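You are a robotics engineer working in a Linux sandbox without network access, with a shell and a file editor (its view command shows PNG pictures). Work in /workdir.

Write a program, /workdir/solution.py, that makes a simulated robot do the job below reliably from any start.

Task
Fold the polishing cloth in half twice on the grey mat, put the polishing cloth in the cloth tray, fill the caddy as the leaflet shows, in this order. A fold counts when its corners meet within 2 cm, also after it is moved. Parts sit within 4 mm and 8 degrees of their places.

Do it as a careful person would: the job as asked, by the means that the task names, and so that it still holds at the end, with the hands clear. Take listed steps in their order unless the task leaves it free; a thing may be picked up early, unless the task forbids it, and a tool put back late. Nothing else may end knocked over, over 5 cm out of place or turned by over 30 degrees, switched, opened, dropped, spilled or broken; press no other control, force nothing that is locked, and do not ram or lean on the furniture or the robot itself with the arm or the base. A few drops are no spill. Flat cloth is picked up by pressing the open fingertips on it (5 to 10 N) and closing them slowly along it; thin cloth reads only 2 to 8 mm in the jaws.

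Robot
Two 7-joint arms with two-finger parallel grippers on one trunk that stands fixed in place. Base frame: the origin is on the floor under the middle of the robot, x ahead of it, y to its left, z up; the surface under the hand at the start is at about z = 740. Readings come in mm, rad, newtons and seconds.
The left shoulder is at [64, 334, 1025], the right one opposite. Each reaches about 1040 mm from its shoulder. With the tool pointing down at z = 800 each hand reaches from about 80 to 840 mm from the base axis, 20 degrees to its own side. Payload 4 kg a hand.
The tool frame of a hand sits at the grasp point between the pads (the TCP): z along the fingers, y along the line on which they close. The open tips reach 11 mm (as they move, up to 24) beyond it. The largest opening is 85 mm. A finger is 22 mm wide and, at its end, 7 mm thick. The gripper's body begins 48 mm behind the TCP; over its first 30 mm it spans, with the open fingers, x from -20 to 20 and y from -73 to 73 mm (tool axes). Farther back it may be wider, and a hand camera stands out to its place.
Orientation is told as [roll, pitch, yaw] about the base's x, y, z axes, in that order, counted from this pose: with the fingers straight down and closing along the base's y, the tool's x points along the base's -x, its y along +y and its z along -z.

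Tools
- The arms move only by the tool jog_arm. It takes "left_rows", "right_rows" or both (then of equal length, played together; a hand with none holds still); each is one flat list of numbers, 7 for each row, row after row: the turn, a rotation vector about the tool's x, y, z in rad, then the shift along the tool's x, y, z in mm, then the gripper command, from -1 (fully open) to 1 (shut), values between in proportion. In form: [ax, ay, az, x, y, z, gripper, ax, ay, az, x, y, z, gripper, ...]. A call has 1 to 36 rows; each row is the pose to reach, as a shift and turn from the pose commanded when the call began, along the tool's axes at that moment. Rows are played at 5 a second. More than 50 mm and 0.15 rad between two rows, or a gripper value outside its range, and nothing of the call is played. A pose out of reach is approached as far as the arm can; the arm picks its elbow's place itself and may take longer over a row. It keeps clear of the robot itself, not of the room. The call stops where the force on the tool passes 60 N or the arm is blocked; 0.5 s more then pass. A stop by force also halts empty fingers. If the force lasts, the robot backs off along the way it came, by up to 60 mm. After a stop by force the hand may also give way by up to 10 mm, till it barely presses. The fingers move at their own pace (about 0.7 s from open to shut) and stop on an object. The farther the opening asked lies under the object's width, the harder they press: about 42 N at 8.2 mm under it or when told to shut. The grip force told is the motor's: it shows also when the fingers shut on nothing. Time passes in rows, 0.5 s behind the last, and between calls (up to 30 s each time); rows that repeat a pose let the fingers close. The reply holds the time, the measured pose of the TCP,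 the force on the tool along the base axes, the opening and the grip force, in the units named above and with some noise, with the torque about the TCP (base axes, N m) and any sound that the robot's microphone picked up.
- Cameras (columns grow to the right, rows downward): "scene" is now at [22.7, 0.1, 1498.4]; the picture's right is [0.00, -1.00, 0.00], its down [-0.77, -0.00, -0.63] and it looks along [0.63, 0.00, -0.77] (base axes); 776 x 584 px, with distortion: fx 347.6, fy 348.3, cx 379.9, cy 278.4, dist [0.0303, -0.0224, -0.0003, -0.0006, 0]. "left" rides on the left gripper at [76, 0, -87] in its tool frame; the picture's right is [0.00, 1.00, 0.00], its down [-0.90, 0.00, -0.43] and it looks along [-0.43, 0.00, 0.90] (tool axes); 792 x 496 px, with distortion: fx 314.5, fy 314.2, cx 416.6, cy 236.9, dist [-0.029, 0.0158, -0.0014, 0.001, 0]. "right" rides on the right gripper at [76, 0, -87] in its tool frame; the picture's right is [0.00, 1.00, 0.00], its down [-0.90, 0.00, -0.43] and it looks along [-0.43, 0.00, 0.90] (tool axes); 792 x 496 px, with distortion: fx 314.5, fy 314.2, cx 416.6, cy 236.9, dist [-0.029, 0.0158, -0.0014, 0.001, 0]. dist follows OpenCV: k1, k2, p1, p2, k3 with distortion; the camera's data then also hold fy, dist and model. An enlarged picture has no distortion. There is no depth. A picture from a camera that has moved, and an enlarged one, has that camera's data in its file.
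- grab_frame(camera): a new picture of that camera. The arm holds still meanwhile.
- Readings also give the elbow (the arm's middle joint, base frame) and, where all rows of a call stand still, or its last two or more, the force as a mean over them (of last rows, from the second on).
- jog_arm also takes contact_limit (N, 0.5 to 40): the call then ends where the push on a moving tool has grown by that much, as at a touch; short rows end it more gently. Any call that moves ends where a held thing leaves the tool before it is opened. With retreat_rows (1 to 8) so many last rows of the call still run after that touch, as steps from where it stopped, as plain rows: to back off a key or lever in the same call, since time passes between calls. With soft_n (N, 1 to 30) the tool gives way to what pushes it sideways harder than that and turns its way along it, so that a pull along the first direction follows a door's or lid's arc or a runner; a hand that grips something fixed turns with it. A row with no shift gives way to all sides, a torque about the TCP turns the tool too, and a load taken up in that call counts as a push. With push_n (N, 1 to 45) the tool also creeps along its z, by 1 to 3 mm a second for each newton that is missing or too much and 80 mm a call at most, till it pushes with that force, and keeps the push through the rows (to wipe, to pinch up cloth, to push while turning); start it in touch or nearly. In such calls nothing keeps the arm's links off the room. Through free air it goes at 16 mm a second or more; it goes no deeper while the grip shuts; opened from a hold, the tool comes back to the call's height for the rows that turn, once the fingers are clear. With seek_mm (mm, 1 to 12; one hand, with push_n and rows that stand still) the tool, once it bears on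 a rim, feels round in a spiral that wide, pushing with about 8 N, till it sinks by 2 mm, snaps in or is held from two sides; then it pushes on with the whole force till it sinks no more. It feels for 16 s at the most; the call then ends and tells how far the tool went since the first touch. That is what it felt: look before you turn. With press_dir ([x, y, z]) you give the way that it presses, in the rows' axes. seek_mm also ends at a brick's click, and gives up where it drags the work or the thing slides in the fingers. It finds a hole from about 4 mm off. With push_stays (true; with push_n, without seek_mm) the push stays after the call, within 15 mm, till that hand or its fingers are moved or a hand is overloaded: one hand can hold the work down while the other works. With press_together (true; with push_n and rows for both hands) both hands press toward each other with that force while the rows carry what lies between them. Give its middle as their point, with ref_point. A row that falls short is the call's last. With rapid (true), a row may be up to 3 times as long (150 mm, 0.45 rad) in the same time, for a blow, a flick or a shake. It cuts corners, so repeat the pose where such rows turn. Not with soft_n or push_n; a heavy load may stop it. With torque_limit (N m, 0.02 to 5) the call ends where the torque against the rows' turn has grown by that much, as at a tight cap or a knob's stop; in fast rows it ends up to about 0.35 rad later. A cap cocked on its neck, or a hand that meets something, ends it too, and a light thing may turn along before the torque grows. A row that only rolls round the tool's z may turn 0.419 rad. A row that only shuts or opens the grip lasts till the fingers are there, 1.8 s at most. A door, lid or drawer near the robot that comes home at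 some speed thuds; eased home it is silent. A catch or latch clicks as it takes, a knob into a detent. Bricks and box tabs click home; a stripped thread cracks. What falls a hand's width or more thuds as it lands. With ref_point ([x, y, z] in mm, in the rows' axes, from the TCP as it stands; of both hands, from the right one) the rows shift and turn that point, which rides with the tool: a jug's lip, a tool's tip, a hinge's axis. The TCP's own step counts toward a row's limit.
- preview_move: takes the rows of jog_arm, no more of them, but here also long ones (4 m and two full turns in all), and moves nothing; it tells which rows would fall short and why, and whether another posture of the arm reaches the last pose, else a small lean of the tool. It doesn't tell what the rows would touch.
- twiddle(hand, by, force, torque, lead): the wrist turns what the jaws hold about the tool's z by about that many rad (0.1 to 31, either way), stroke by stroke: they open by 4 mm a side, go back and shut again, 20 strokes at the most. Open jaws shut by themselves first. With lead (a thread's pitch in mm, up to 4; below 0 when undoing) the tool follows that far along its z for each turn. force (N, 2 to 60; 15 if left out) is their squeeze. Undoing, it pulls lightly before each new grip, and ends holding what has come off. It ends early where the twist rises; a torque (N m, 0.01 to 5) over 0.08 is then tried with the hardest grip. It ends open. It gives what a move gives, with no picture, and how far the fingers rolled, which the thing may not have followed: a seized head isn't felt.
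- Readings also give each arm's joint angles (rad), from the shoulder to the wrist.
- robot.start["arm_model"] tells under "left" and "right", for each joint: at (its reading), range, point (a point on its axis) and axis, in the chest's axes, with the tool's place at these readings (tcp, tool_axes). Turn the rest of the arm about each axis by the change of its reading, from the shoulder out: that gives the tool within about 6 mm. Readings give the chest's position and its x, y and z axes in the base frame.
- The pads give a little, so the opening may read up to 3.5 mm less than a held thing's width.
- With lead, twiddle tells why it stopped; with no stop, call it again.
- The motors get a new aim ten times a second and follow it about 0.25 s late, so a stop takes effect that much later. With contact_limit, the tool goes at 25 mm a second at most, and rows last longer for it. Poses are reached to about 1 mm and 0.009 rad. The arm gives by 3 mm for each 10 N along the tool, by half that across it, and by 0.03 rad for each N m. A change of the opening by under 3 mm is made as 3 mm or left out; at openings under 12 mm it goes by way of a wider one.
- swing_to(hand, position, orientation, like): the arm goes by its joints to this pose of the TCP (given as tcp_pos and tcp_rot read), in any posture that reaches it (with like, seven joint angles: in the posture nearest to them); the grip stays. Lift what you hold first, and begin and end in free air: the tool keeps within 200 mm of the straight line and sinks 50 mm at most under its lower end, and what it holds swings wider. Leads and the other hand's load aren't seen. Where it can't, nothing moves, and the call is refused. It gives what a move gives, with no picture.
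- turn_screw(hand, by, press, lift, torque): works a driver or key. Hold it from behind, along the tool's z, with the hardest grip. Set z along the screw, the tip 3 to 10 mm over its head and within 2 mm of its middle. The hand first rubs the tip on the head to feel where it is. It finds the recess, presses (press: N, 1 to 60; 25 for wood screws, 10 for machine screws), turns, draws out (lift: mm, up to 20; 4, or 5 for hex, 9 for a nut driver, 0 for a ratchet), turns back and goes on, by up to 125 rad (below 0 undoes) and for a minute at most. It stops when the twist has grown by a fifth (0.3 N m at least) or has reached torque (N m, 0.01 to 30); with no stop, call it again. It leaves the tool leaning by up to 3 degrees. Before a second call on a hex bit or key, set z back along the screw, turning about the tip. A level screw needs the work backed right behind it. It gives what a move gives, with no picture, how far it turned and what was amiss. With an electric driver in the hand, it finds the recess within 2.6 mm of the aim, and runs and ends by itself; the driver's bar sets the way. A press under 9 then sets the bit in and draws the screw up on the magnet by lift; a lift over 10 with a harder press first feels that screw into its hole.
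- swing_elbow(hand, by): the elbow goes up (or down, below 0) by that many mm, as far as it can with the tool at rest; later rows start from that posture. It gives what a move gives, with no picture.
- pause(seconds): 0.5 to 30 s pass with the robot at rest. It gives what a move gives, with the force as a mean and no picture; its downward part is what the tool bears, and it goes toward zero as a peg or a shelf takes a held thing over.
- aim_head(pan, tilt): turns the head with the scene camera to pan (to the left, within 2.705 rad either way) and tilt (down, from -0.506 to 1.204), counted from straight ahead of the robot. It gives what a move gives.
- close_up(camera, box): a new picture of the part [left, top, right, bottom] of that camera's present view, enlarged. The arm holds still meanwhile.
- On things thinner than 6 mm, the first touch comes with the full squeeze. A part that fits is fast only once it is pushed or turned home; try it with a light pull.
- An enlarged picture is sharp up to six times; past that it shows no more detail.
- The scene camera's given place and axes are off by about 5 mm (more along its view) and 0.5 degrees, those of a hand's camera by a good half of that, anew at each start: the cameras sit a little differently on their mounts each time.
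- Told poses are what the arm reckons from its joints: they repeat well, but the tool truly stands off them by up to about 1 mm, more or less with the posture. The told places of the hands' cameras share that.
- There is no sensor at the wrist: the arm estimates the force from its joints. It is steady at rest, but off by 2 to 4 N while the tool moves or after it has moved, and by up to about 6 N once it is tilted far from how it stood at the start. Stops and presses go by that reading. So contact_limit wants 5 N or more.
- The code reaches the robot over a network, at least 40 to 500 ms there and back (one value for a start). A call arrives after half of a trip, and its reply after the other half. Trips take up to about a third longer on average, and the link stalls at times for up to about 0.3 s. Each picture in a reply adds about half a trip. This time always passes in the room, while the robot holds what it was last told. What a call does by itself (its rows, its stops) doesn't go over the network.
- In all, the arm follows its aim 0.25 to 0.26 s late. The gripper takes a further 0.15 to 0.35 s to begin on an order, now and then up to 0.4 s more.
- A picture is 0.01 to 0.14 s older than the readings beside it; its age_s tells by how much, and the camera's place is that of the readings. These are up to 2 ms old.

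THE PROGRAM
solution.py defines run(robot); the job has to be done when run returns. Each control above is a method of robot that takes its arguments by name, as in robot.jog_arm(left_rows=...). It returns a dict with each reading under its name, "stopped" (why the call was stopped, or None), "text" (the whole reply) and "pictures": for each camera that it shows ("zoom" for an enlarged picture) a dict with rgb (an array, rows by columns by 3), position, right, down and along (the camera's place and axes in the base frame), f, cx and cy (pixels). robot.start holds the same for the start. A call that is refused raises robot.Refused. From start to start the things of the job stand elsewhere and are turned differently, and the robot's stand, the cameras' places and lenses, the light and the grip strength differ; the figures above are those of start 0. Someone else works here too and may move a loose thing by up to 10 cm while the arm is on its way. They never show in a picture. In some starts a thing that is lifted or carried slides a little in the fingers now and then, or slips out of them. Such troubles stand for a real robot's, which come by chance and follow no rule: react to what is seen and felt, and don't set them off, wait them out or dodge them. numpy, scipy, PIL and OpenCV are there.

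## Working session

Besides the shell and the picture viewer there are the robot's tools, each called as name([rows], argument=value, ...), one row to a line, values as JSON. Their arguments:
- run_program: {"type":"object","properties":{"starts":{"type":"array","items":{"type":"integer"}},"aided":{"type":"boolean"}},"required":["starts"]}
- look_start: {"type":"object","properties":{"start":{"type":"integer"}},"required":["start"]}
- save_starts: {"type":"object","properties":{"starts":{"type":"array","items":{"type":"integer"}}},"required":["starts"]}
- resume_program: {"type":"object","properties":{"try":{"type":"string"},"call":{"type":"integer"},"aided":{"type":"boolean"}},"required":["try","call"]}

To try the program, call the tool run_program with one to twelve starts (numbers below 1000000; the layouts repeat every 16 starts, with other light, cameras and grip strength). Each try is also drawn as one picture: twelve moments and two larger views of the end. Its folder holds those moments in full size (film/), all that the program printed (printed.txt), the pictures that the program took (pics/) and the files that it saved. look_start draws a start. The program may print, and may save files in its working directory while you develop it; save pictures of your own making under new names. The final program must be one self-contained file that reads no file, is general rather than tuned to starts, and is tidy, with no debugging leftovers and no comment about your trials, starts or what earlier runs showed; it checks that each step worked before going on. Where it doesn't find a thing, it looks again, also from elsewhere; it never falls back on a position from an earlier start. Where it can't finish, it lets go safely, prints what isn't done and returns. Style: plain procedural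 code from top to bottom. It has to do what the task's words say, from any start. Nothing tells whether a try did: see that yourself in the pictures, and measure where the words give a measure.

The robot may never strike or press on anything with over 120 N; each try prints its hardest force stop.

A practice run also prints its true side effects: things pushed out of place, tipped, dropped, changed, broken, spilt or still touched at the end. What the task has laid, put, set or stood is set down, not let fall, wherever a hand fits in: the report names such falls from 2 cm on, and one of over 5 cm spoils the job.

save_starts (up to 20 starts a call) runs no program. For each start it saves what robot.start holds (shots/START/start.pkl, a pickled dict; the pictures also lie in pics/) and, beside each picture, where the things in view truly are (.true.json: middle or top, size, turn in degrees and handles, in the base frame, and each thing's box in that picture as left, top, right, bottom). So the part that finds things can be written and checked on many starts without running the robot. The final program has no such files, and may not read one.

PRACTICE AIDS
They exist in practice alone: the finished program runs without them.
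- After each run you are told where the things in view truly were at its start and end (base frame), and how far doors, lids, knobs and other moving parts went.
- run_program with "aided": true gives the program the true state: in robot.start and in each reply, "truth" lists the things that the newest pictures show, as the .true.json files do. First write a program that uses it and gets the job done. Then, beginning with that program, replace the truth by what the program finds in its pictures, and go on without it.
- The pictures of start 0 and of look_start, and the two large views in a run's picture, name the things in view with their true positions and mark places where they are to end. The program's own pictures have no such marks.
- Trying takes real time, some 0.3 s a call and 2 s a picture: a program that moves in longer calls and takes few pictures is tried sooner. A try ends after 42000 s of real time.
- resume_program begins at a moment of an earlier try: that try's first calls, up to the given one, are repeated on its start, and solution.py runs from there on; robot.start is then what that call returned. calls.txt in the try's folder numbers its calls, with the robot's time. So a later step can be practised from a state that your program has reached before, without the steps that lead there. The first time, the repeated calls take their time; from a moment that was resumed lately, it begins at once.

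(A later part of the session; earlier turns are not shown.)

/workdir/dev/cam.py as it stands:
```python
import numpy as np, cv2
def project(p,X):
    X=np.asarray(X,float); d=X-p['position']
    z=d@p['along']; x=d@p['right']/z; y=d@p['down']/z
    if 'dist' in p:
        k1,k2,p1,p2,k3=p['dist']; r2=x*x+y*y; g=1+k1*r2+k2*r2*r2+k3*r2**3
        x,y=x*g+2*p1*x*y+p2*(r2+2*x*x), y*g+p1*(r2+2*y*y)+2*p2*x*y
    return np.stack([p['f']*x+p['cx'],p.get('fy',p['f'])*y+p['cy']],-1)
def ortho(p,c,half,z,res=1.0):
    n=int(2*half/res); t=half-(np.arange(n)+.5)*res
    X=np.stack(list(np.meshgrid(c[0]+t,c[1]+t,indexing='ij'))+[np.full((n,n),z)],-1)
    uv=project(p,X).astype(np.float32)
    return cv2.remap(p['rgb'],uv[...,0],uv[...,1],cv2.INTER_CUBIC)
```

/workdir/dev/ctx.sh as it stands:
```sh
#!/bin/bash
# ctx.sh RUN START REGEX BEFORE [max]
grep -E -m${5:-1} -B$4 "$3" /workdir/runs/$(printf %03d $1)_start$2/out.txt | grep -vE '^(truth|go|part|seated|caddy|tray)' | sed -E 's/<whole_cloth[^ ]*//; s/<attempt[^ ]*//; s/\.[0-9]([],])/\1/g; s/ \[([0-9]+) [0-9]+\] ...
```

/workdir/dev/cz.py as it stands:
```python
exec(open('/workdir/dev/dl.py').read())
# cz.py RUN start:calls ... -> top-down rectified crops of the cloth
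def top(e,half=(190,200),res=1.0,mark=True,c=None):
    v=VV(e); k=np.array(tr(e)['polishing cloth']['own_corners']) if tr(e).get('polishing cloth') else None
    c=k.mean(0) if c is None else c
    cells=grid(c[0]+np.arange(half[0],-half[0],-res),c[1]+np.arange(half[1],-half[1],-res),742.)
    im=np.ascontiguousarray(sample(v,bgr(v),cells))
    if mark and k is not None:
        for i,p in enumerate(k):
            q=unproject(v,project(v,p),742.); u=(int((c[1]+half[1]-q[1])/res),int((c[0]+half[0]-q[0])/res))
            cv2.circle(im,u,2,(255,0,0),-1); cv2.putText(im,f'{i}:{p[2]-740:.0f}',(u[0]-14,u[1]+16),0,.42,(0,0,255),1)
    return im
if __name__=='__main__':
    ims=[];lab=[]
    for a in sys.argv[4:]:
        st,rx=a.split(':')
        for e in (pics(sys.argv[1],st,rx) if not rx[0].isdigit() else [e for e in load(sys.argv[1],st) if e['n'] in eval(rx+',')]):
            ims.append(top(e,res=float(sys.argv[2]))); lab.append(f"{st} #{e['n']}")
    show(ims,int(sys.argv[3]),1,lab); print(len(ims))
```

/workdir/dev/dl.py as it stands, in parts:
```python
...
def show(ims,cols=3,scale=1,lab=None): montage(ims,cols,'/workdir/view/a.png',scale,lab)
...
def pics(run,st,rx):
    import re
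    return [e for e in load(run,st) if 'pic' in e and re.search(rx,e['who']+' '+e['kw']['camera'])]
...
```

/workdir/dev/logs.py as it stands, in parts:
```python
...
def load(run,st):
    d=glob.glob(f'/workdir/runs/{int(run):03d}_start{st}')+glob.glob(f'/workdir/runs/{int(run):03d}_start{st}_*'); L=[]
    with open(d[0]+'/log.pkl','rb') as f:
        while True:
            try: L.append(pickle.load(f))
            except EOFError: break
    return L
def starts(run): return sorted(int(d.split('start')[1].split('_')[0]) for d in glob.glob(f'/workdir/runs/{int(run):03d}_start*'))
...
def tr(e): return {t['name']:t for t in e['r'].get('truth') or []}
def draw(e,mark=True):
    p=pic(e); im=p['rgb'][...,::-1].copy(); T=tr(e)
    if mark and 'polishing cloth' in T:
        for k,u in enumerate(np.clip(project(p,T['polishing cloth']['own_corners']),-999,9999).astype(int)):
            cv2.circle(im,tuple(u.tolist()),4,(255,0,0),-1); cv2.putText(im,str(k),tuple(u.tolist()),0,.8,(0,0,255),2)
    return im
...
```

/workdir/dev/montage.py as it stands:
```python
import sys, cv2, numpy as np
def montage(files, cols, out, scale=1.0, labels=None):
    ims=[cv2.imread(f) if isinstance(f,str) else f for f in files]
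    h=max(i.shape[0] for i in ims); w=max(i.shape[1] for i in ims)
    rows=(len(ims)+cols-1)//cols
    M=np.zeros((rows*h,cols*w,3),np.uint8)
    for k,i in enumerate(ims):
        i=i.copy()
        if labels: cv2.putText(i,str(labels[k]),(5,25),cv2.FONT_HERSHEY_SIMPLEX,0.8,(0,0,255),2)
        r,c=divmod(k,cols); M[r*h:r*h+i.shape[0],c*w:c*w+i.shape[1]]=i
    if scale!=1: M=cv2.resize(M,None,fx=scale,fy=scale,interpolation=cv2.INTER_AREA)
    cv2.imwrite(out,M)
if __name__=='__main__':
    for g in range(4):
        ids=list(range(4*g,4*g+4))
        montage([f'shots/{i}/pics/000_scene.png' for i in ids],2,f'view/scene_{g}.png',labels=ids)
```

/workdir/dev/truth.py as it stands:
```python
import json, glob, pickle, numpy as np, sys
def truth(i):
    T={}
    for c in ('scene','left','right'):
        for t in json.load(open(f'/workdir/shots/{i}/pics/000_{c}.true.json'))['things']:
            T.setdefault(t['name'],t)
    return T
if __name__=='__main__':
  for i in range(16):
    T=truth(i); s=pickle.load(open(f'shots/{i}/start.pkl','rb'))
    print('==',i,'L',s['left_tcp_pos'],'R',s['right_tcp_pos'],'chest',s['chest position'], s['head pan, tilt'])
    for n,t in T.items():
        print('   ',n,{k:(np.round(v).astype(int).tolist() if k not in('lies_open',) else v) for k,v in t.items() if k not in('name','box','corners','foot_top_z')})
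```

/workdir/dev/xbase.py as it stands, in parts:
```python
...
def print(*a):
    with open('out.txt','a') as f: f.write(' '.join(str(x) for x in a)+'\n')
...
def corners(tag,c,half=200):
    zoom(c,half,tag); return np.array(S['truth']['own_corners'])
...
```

View /workdir/view/a.png

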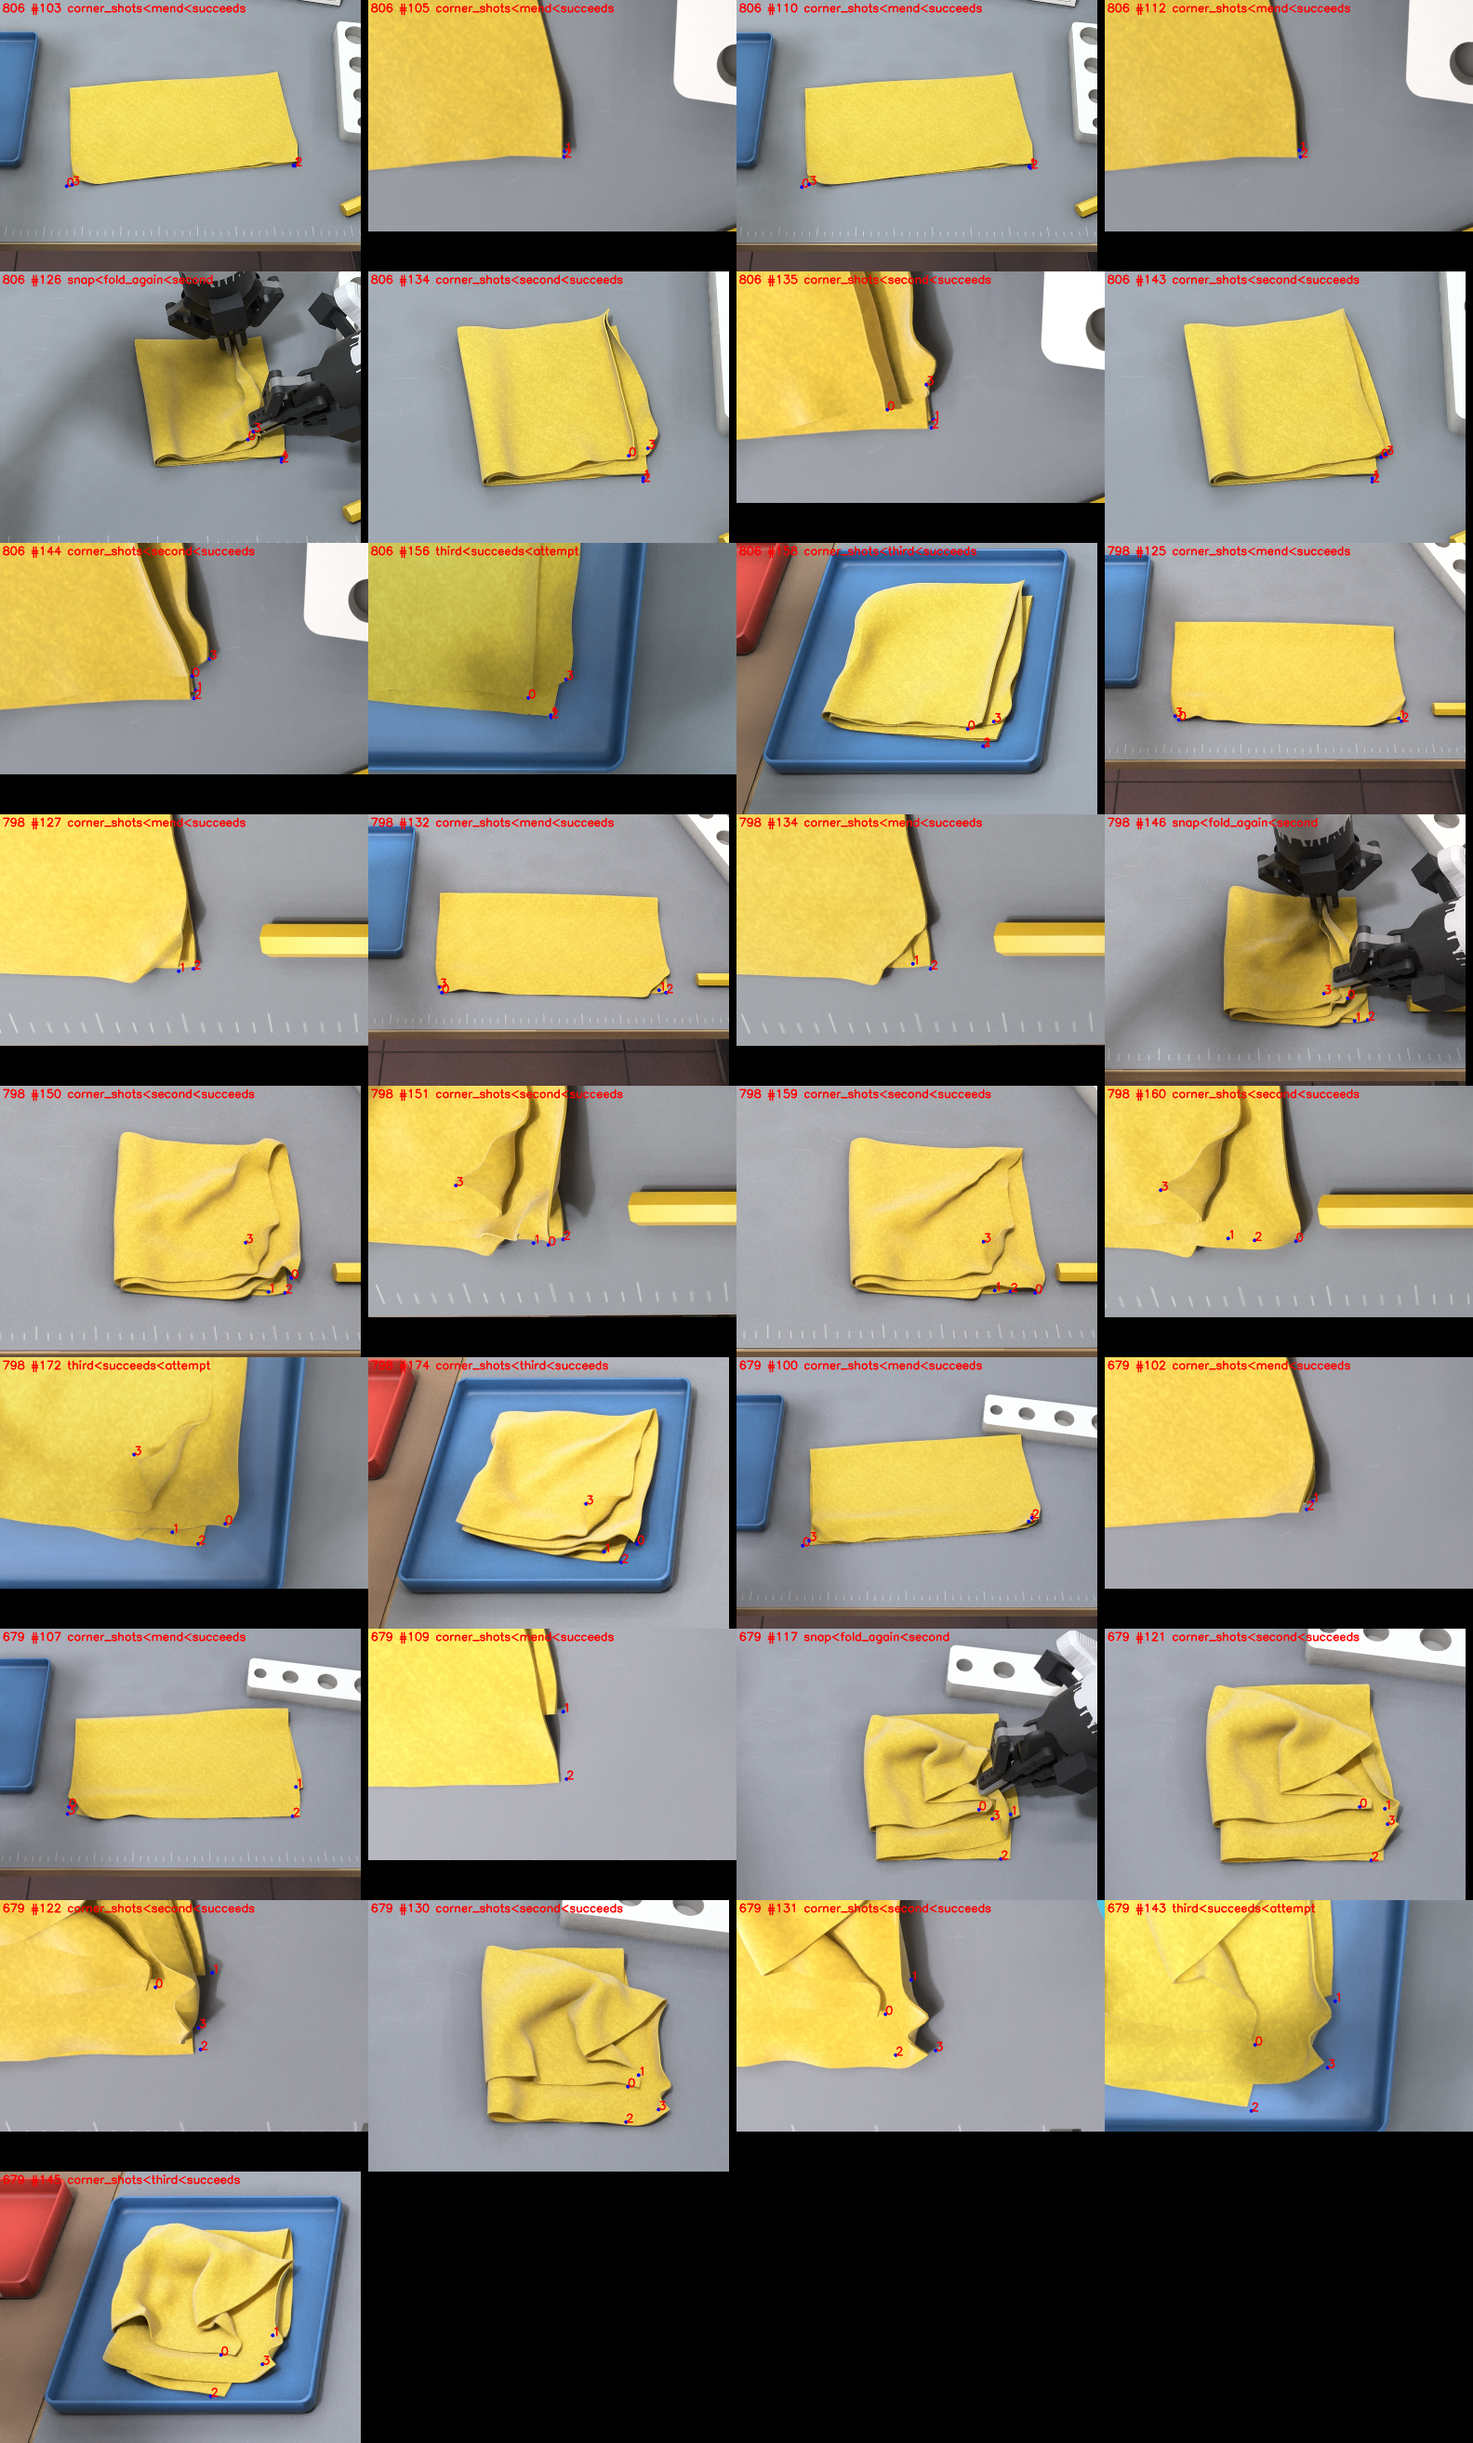

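```bash
cd /workdir; cat dev/h2.py | head -120; for d in runs/016_start*; do echo "== $d"; grep -E '^(FAILED|E1|K |V )' $d/out.txt | cut -c1-100 | tr '\n' ';' | sed 's/\.00//g' | cut -c1-700; echo; done
```

```text
def corner_shots(tag, near=True):
    k = true_corners()
    look('scene', level(k.mean(0), 745), 60 + np.ptp(k[:, 1]) / 2)
    for h in HANDS if near else ():
        c = k[np.argmax(k @ (SIDE[h] * Y - X))]
        if norm(level(pose(h)[0] - c)) < 330: look(h, c + 20 * X, 55)
    k = true_corners(); note('K', tag, k - state['origin'], TRUTH['polishing cloth']['top_z'] - 740, round(cdist(k, k).max()))
    return k
def pairs(k):
    out = {}
    for h in HANDS:
        a, b = np.argsort(-SIDE[h] * k[:, 1])[:2]
        out[h] = (k[a], k[b]) if a in state['tops'] else (k[b], k[a])
    return out
def sweep_lift(offset=5, bite=39):
    outline = cloth_outline(spot(80, 0), 200)
    corners, along, back, _ = near_edge(outline)
    line = (corners["left"] + corners["right"]) / 2 - offset * along
    ahead = ((outline - line) @ back)[np.abs((outline - line) @ along) < 12]
    need(pinch({"left": (line + ahead.max() * back, -back, bite)}, layers=2), "the fingers missed a layer")
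    carry({"left": [(tips("left") + 9 * Z, pointed(state["aim"]["left"][1], -0.45 * back * (state['origin'][0] < 420) - along, 0.8))]})
    need(pinch({"right": (line + ahead.min() * back, back, bite)}, layers=2), "the fingers missed a layer")
    lay_over((tips("left") - tips("right")) @ back, bite, bearing(back))
def s_fold(bite=38):
    outline = cloth_outline(spot(80, 0), 200)
    corners, along, back, _ = near_edge(outline)
    snapped = lambda c: outline[np.argmin(np.linalg.norm(outline - c, axis=1))]
    near, far = snapped(corners['left']), snapped(corner_toward(outline, X + Y)[0])
    need(pinch({'left': (far, unit(-along - back), bite)}, layers=2), 'missed a layer')
    Rf = state['aim']['left'][1]; R = {'left': pointed(Rf, -X - .5 * Y, 0.6)}
    carry({'left': [(tips('left') + 9 * Z, R['left'])]})
    need(pinch({'right': (near, unit(back - along), bite)}, layers=2), 'missed a layer')
    R = {'right': pointed(state['aim']['right'][1], Y + .3 * X, .35), 'left': pointed(Rf, -.55 * X - Y, .62)}
    span = (tips('left') - tips('right')) @ back; inset = bite / 2 ** .5; y0 = (tips('left') - state['origin'])[1]
    def way(*stops): return {h: [(spot(inset + span * (h == 'left'), left, up), R[h]) for left, up in stops] for h in HANDS}
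    carry(way((y0 - 50, 90), (10, 250), (60, 322), (140, 322)), step=30, hold=4)
    snap('hang2', spot(80, 140, 170), 220)
    carry(way((130, 290), (45, 215), (-90, 85), (-105, 68)), step=30)
    snap('laid2', spot(80, 20), 200)
    k = true_corners(); free = k[np.argsort(-k[:, 1])[:2]]; goal = level(free.mean(0), TABLE) - state['origin']
    carry({h: [(spot(inset + s * goal[0] + span * (h == 'left'), goal[1] - left, up), R[h])
               for left, up, s in ((230, 85, 0), (190, 105, .1), (140, 110, .3), (75, 80, .6), (inset + 6, 38, .9), (inset - 8, 15, 1))] for h in HANDS}, step=30, hold=1)
    release(*HANDS); step_aside(*HANDS)
def hang_in_tray(bite):
    find_tray_again()
    outline = cloth_outline(spot(80, 40), 150)
    far, near = (corner_toward(outline, -Y + side * X)[0] for side in (1, -1))
    crease = outline[np.argmin(np.linalg.norm(outline - (far + near) / 2, axis=1))]
    need(pinch({"left": (crease, -np.cross(unit(far - near), Z), bite)}, layers=3), "the fingers missed the folded cloth")
    R, T, s = upright(X), state['tray'], tips('left')
    carry({'left': [(s + vec(0, 30, 100), R), (s + vec(0, 50, 185), R), (T + vec(0, 72, 185), R)]}, hold=3)
    snap('hang3', T + 80 * Z, 160)
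    carry({'left': [(T + vec(0, 68, 128), R), (T + vec(0, bite - 85, 16), pointed(R, Y, .3))]}, step=25, hold=1)
    release('left'); move({"left": (spot(-20, 480, 200), upright(X))})
def first(v):
    make_room(); note('origin', state['origin'], state['front'])
    spread(deep=v % 2 == 0); corners = fold_once(4, 6, (0, .25)[v // 2 % 2])
    state['tops'] = list(np.argsort(-TOPS[0][:, 2] - TOPS[0][:, 0])[:2])
    state['near'] = corners
TOPS = [None]
_lay_out = lay_out
def lay_out():
    o = _lay_out(); TOPS[0] = true_corners(); return o
def mend(v):
    k = corner_shots('fold1'); P = pairs(k); corners = state['near']
    along = unit(corners['left'] - corners['right']); back = np.cross(along, Z); d = {h: unit(back - SIDE[h] * along) for h in HANDS}
    note('E1', *[P[h][0] - P[h][1] for h in HANDS])
    if max(norm(a - b) for a, b in P.values()) > 45: raise Failed('bad fold 1')
    stroke({h: (level(P[h][0], TABLE) + 17 * d[h], -3 * d[h]) for h in HANDS}, 2); step_aside(*HANDS)
    k = corner_shots('patted'); P = pairs(k); note('E1', *[P[h][0] - P[h][1] for h in HANDS])
    S = {h: (level(P[h][0], TABLE) + 26 * d[h], level(P[h][1] - P[h][0]) * 1.1) for h in HANDS if norm(level(P[h][1] - P[h][0])) > 6}
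    if S:
        stroke(S, 2); step_aside(*HANDS); k = corner_shots('stroked'); P = pairs(k); note('E1', *[P[h][0] - P[h][1] for h in HANDS])
def second(v):
    kind = 'RRSRWRWSRRWR'[v]
    if kind == 'R': fold_again(5, (20, 30)[v % 2], (4, 8)[v % 2])
    elif kind == 'W': sweep_lift()
    else: s_fold()
    k = corner_shots('fold2')
    need(cdist(k, k).max() < 70, 'bad fold 2')
def third(v):
    if 'RRSRWRWSRRWR'[v] == 'S': hang_in_tray((45, 58)[v % 2])
    else: put_in_tray(70, (45, 58)[v % 2])
    corner_shots('tray')
def experiment(robot):
    st = int(re.search(r'start(\d+)', os.getcwd()).group(1)); v = st // 16 - 20
    get_ready(robot)
    try:
        attempt(first, v, tries=2); attempt(mend, v, tries=1); attempt(second, v, tries=1); attempt(third, v, tries=1)
    except Failed as e: say('gave up cloth', e)
== runs/016_start320
FAILED first 0 the cloth won't lie flat;

== runs/016_start340
FAILED first 1 the cloth won't lie flat;

== runs/016_start353
K fold1 [[5,176,1],[3,171,14],[-14,-129,11],[-6,-134,1]] 20 310;E1 [-2,-5,13] [-8,5,10];K patted [[5,176,1],[-2,172,14],[-16,-131,9],[-7,-135,1]] 20 311;E1 [-7,-4,13] [-9,4,8];K stroked [[7,176,1],[3,174,14],[-10,-134,8],[-7,-135,1]] 20 311;E1 [-4,-2,13] [-3,1,7];FAILED second 2 a finger met something on its way to the cloth;

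== runs/016_start376
FAILED first 3 the cloth slipped;

== runs/016_start387
FAILED first 4 the cloth slipped;

== runs/016_start413
FAILED first 5 the cloth's corners won't lie flat;FAILED first 5 the tray is not to be seen;

== runs/016_start426
K fold1 [[-5,155,3],[-4,-145,10],[-8,-156,4],[-9,157,1]] 14 313;E1 [4,-2,2] [4,11,6];K patted [[-12,156,1],[-4,-145,13],[-8,-157,4],[-9,157,1]] 13 314;E1 [-3,-1,0] [4,12,9];K stroked [[-17,145,1],[-4,-157,12],[-10,-162,2],[-9,156,1]] 18 318;E1 [-8,-11,0] [6,5,10];K hang2 [[3,-95,80],[19,-136,76],[14,-135,69],[7,-94,55]] 194;K laid2 [[-12,36,7],[22,-31,11],[12,-32,1],[2,4,7]] 40;K fold2 [[-11,36,8],[30,-32,11],[20,-33,2],[5,5,5]] 33 79;FAILED second 6 bad fold 2;

== runs/016_start441
K fold1 [[-7,158,1],[-14,145,1],[-2,-157,2],[-6,-151,1]] 19 315;E1 [-7,-13,0] [4,-6,1];K patted [[-7,158,1],[-24,150,1],[-11,-159,1],[-8,-151,1]] 17 317;E1 [-17,-8,0] [-3,-8,0];K stroked [[3,166,1],[-7,159,1],[-12,-152,1],[-8,-151,1]] 17 318;E1 [-10,-7,0] [-4,-1,0];K hang2 [[32,143,332],[32,144,331],[-3,130,48],[53,178,27]] 346;K laid2 [[32,-102,78],[32,-101,77],[-2,95,10],[60,134,10]] 92;K fold2 [[46,129,2],[46,129,4],[-2,95,10],[56,134,4]] 27 70;FAILED second 7 bad fold 2;

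== runs/016_start459
FAILED first 8 the cloth slipped;

== runs/016_start478
FAILED first 9 the cloth slipped;

== runs/016_start486
FAILED first 10 the cloth's corners won't lie flat;FAILED first 10 the cloth slipped;

== runs/016_start498
FAILED first 11 the cloth slipped;
```

```bash
cd /workdir; python3 - <<'E'
exec(open('dev/dl.py').read())
L=load(17,806)
e=[e for e in L if tr(e).get('polishing cloth')][-1]
print(tr(e)['polishing cloth'])
e=[e for e in L if tr(e).get('polishing cloth') and e['n']==103][-1]
print(tr(e)['polishing cloth'])
E
cat runs/017_start806/printed.txt; dev/ctx.sh 17 696 FAILED 3
```

```text
{'name': 'polishing cloth', 'centre': [513.0, 294.0, 750.0], 'corners': [[577.0, 359.0, 764.0], [449.0, 377.0, 756.0], [431.0, 225.0, 750.0], [599.0, 223.0, 754.0]], 'top_z': 777.0, 'own_corners': [[442.0, 238.0, 759.0], [432.0, 225.0, 748.0], [431.0, 225.0, 750.0], [451.0, 218.0, 756.0]], 'lies_open': 0.25}
{'name': 'polishing cloth', 'centre': [469.0, -38.0, 742.0], 'corners': [[565.0, -188.0, 746.0], [531.0, 127.0, 752.0], [384.0, 111.0, 741.0], [410.0, -197.0, 751.0]], 'top_z': 752.0, 'own_corners': [[384.0, 111.0, 741.0], [412.0, -196.0, 747.0], [410.0, -197.0, 751.0], [385.0, 104.0, 743.0]], 'lies_open': 0.51}
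edge [-8,119,0] [17,-185,0] [8,8,5]
#136 t300 jog_a carry<fold_once<first |l [374,47,773] F[-2,-1,2] w1.6 e[264,190,1365] j0.40 |r [405,-239,788] F[0,2,-1] w2.3 e[283,-284,1379] j0.31 stops so far: 1,the hardest at 60 N stopped in row 14 (right hand): the force on the tool passed its l
FAILED first 3 a hand was stopped as it carried the cloth
```

```bash
cd /workdir
python3 - <<'E'
src=open('/workdir/dev/cz.py').read().split("if __name__")[0]; exec(src)
ims=[];lab=[]
for st in starts(17):
    e=pics(17,st,'cloth_outline<take_near')[0]
    ims.append(top(e,half=(140,140),res=0.75)); lab.append(str(st))
show(ims,4,1,lab)
E
```

```text
(no output)
```

View /workdir/view/a.png

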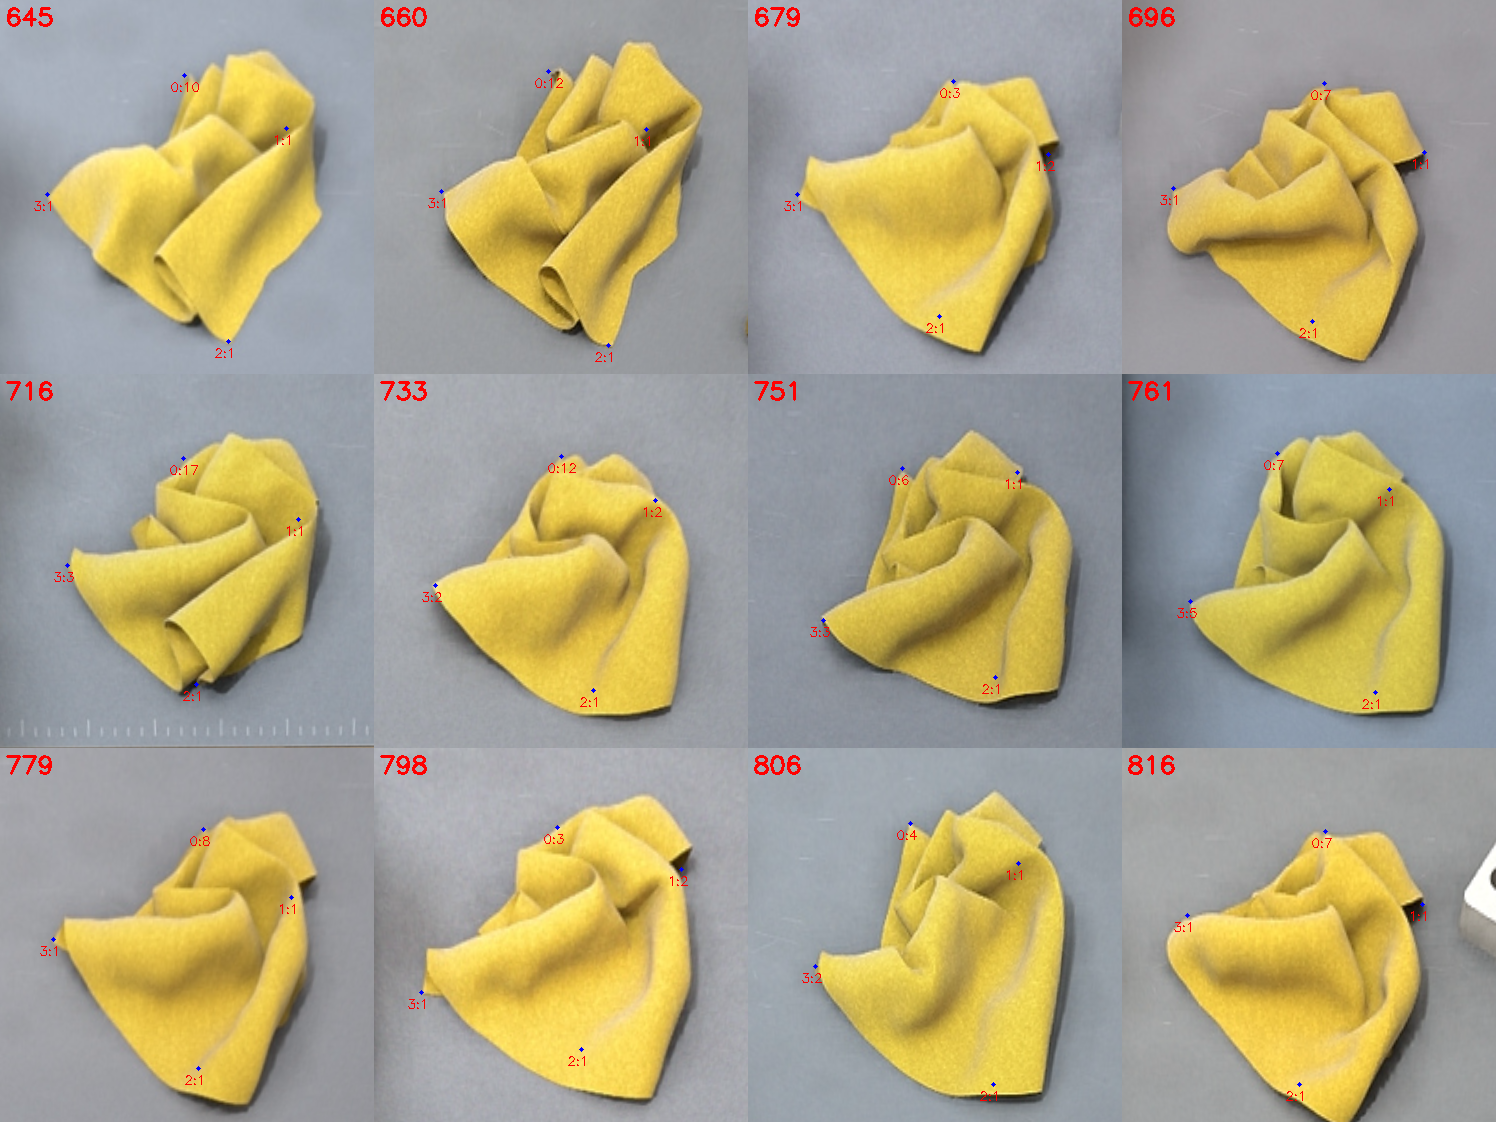

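```bash
cd /workdir; python3 - <<'E'
exec(open('/workdir/dev/dl.py').read())
from logs import draw
ims=[];lab=[]
for run,k in ((16,0),(17,0),(17,1)):
  for st in starts(run):
    P=pics(run,st,'lay_out<(spread|lay_out)')
    e=P[k] if len(P)>k else None
    ims.append(draw(e)[:,90:700] if e else np.zeros((9,9,3),np.uint8)); lab.append(f'{st} {e["n"] if e else ""}')
show(ims,6,0.4,lab)
E
for d in runs/016_start*; do grep -E '^(W |taut)' $d/out.txt | head -3 | cut -c1-20 | tr '\n' ';'; echo; done; grep -n "def take_heap" -A22 runs/016_start320/solution.py
```

```text
W 1 3.20;W 1 2.90;taut 237.71 262.92 [;
W 1 9.90;W 1 3.20;taut 154.75 163.53 [;
W 1 5.90;W 1 4.80;taut 125.20 160.87 [;
W 1 5.90;W 1 2.00;taut 187.81 209.77 [;
W 1 2.90;W 1 1.90;taut 134.40 163.05 [;
W 1 7.60;W 1 7.60;taut 125.26 138.45 [;
W 1 8.00;W 1 3.10;taut 139.83 123.26 [;
W 1 10.10;W 1 6.10;taut 140.59 143.41 [;
W 1 4.00;W 1 4.90;taut 139.11 136.35 [;
W 1 4.10;W 1 8.40;taut 133.53 178.31 [;
W 1 7.20;W 1 3.60;taut 131.90 134.19 [;
W 1 4.00;W 1 8.20;taut 150.64 156.91 [;
1140:def take_heap():
1141-    """Pinch the cloth as it lies with the left hand, at a hollow of its outline, where no corner is likely to be."""
1142-    for bite in (45, 55, 50, 65):
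1143-        step_aside(*HANDS)
1144-        outline = cloth_outline(spot(150, 40), 400)
1145-        middle = outline.mean(axis=0)
1146-        reach = np.linalg.norm(middle - outline, axis=1)
1147-        inward = (middle - outline) / reach[:, None]
1148-        rim = np.min([np.abs(np.abs(outline + k * inward - state["tray"]).max(axis=1) - TRAY[0] / 2) for k in (-15, bite / 2, bite)], axis=0)
1149-        awkward = (rim < 28) | ~within_reach("left", outline + bite * inward)
1150-        best = np.argmin(reach + 300 * np.maximum(inward @ unit(Y - X) + 0.3, 0) + 300 * awkward)
1151-        note('heap', outline[best] - state['origin'], inward[best], bite) #dbg
1152-        if pinch({"left": (outline[best], inward[best], bite)}):
1153-            return
1154-        release("left")
1155-    raise Failed("the fingers can't get hold of the cloth")
1156-
1157-
1158-def take_tip(hand, way, outline, deep=True):
1159-    """Pinch up a ridge some way in from the cloth's farthest point that way, so that the corner there stays unbent."""
1160-    for bite in (78, 90, 68, 100) if deep else (32, 40, 48, 56):
1161-        tip, inward = tip_toward(outline, way)
1162-        note('tip', hand, tip - state['origin'], inward, bite) #dbg
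```

View /workdir/view/a.png

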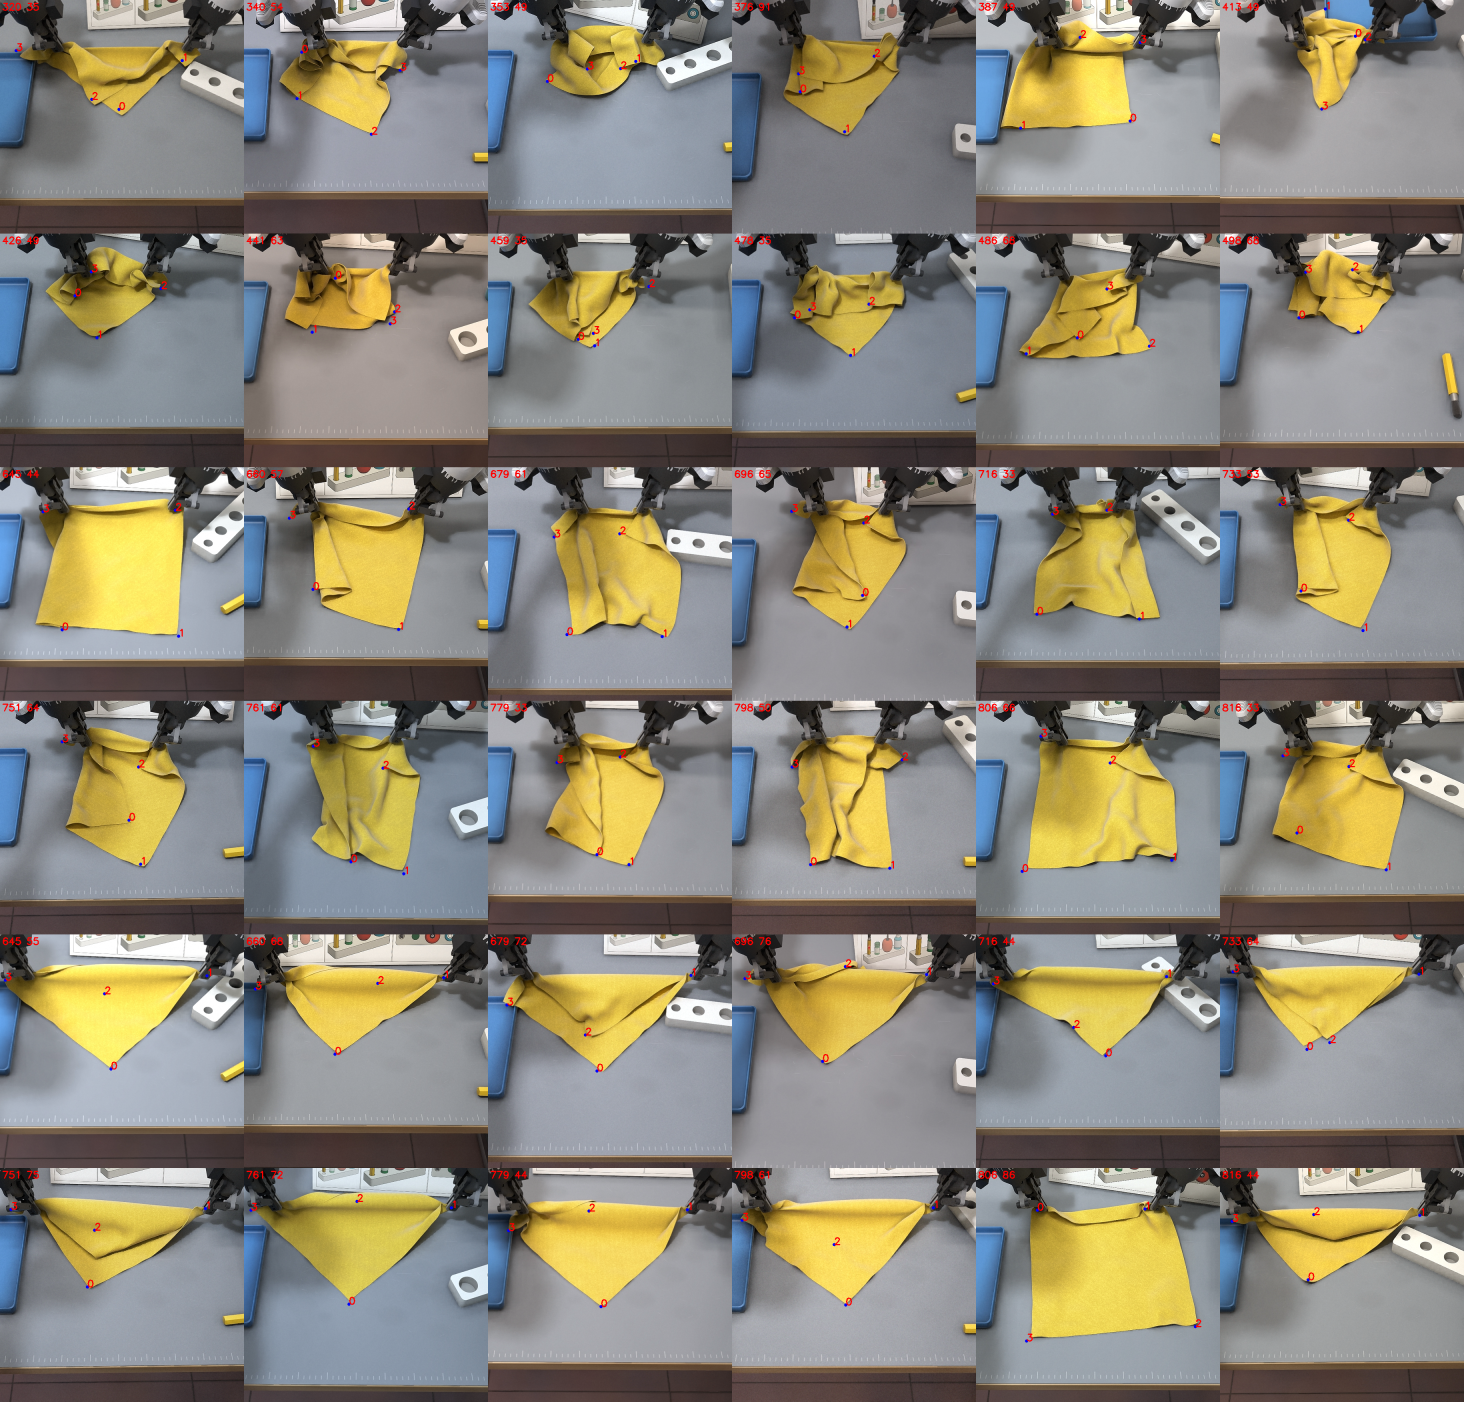

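```bash
cd /workdir; grep -E '^(survey|origin|caddy )' runs/017_start696/out.txt | tail -4; python3 dev/logs.py 17 696 0.7 2 '[-2,-1]'; dev/ctx.sh 18 834 'FAILED|REFUSED|stopped in row.*(limit|blocked)' 7 3 230 | tail -50; cat runs/018_start834/printed.txt
```

```text
caddy [411,-271,-2] 0.82
caddy [412,-349,-2] 0.70
survey [] [412,-349,768] -1.71 [] [479,-527,740] [0,0,1] [631,-350,740] [0,0,1] [323,-348,748] [-0.09,-1,0] [534,-344,740] [0,0,1]
origin [368,-65,740] 248.42
2
#97 t227 jog_a take<fill_hole<succeeds |r [492,-415,821] F[-1,-1,-1] w43.7 e[342,-237,1323] j0.55 
#98 t230 jog_a go<travel<bring_over_hole |r [493,-289,1010] F[-1,-2,0] w43.7 e[256,-226,1382] j0.51 
#99 t240 swing swing<travel<bring_over_hole<insert |r [775,-290,1009] F[-1,0,0] w43.7 e[291,-344,1376] j1.08 
#100 t242 jog_a go<travel<bring_over_hole |r [657,-345,1010] F[-1,0,0] w43.7 e[196,-393,1418] j0.69 
#101 t243 swing go<travel<bring_over_hole |r [657,-345,1009] F[-1,0,0] w43.7 e[197,-393,1418] j0.69 right hand out of reach,approached as far as the arm can: row 1
#102 t245 jog_a go<travel<bring_over_hole |r [632,-354,966] F[-1,-1,0] w43.7 e[201,-435,1407] j0.56 the right upper arm leant on something,up to 29 N stops so far: 1 stopped in row 3 (right hand): the arm was blocked (upper arm on
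FAILED fill_hole dust blower the right hand was stopped on its way
--
#122 t294 jog_a take<fill_hole<succeeds |r [564,-236,822] F[-2,-1,0] w43.7 e[287,-150,1330] j0.61 stops so far: 1
#123 t297 jog_a go<travel<bring_over_hole |r [565,-235,1010] F[-2,-1,-1] w43.7 e[200,-237,1410] j0.79 stops so far: 1
#124 t306 swing swing<travel<bring_over_hole<insert |r [774,-290,1009] F[-1,-1,-1] w43.7 e[290,-349,1377] j1.08 stops so far: 1
#125 t308 jog_a go<travel<bring_over_hole |r [656,-344,1010] F[-1,0,0] w43.7 e[196,-389,1419] j0.70 stops so far: 1
#126 t309 swing go<travel<bring_over_hole |r [656,-344,1010] F[-1,0,0] w43.7 e[197,-389,1418] j0.70 right hand out of reach,approached as far as the arm can: row 1 stops so far: 1
#127 t311 jog_a go<travel<bring_over_hole |r [632,-340,960] F[-2,-2,0] w43.7 e[207,-427,1407] j0.55 the right upper arm leant on something,up to 30 N stops so far: 2 stopped in row 3 (right hand): the arm was blocked (upper arm on
gave up dust blower it found no way there; nothing moved
```

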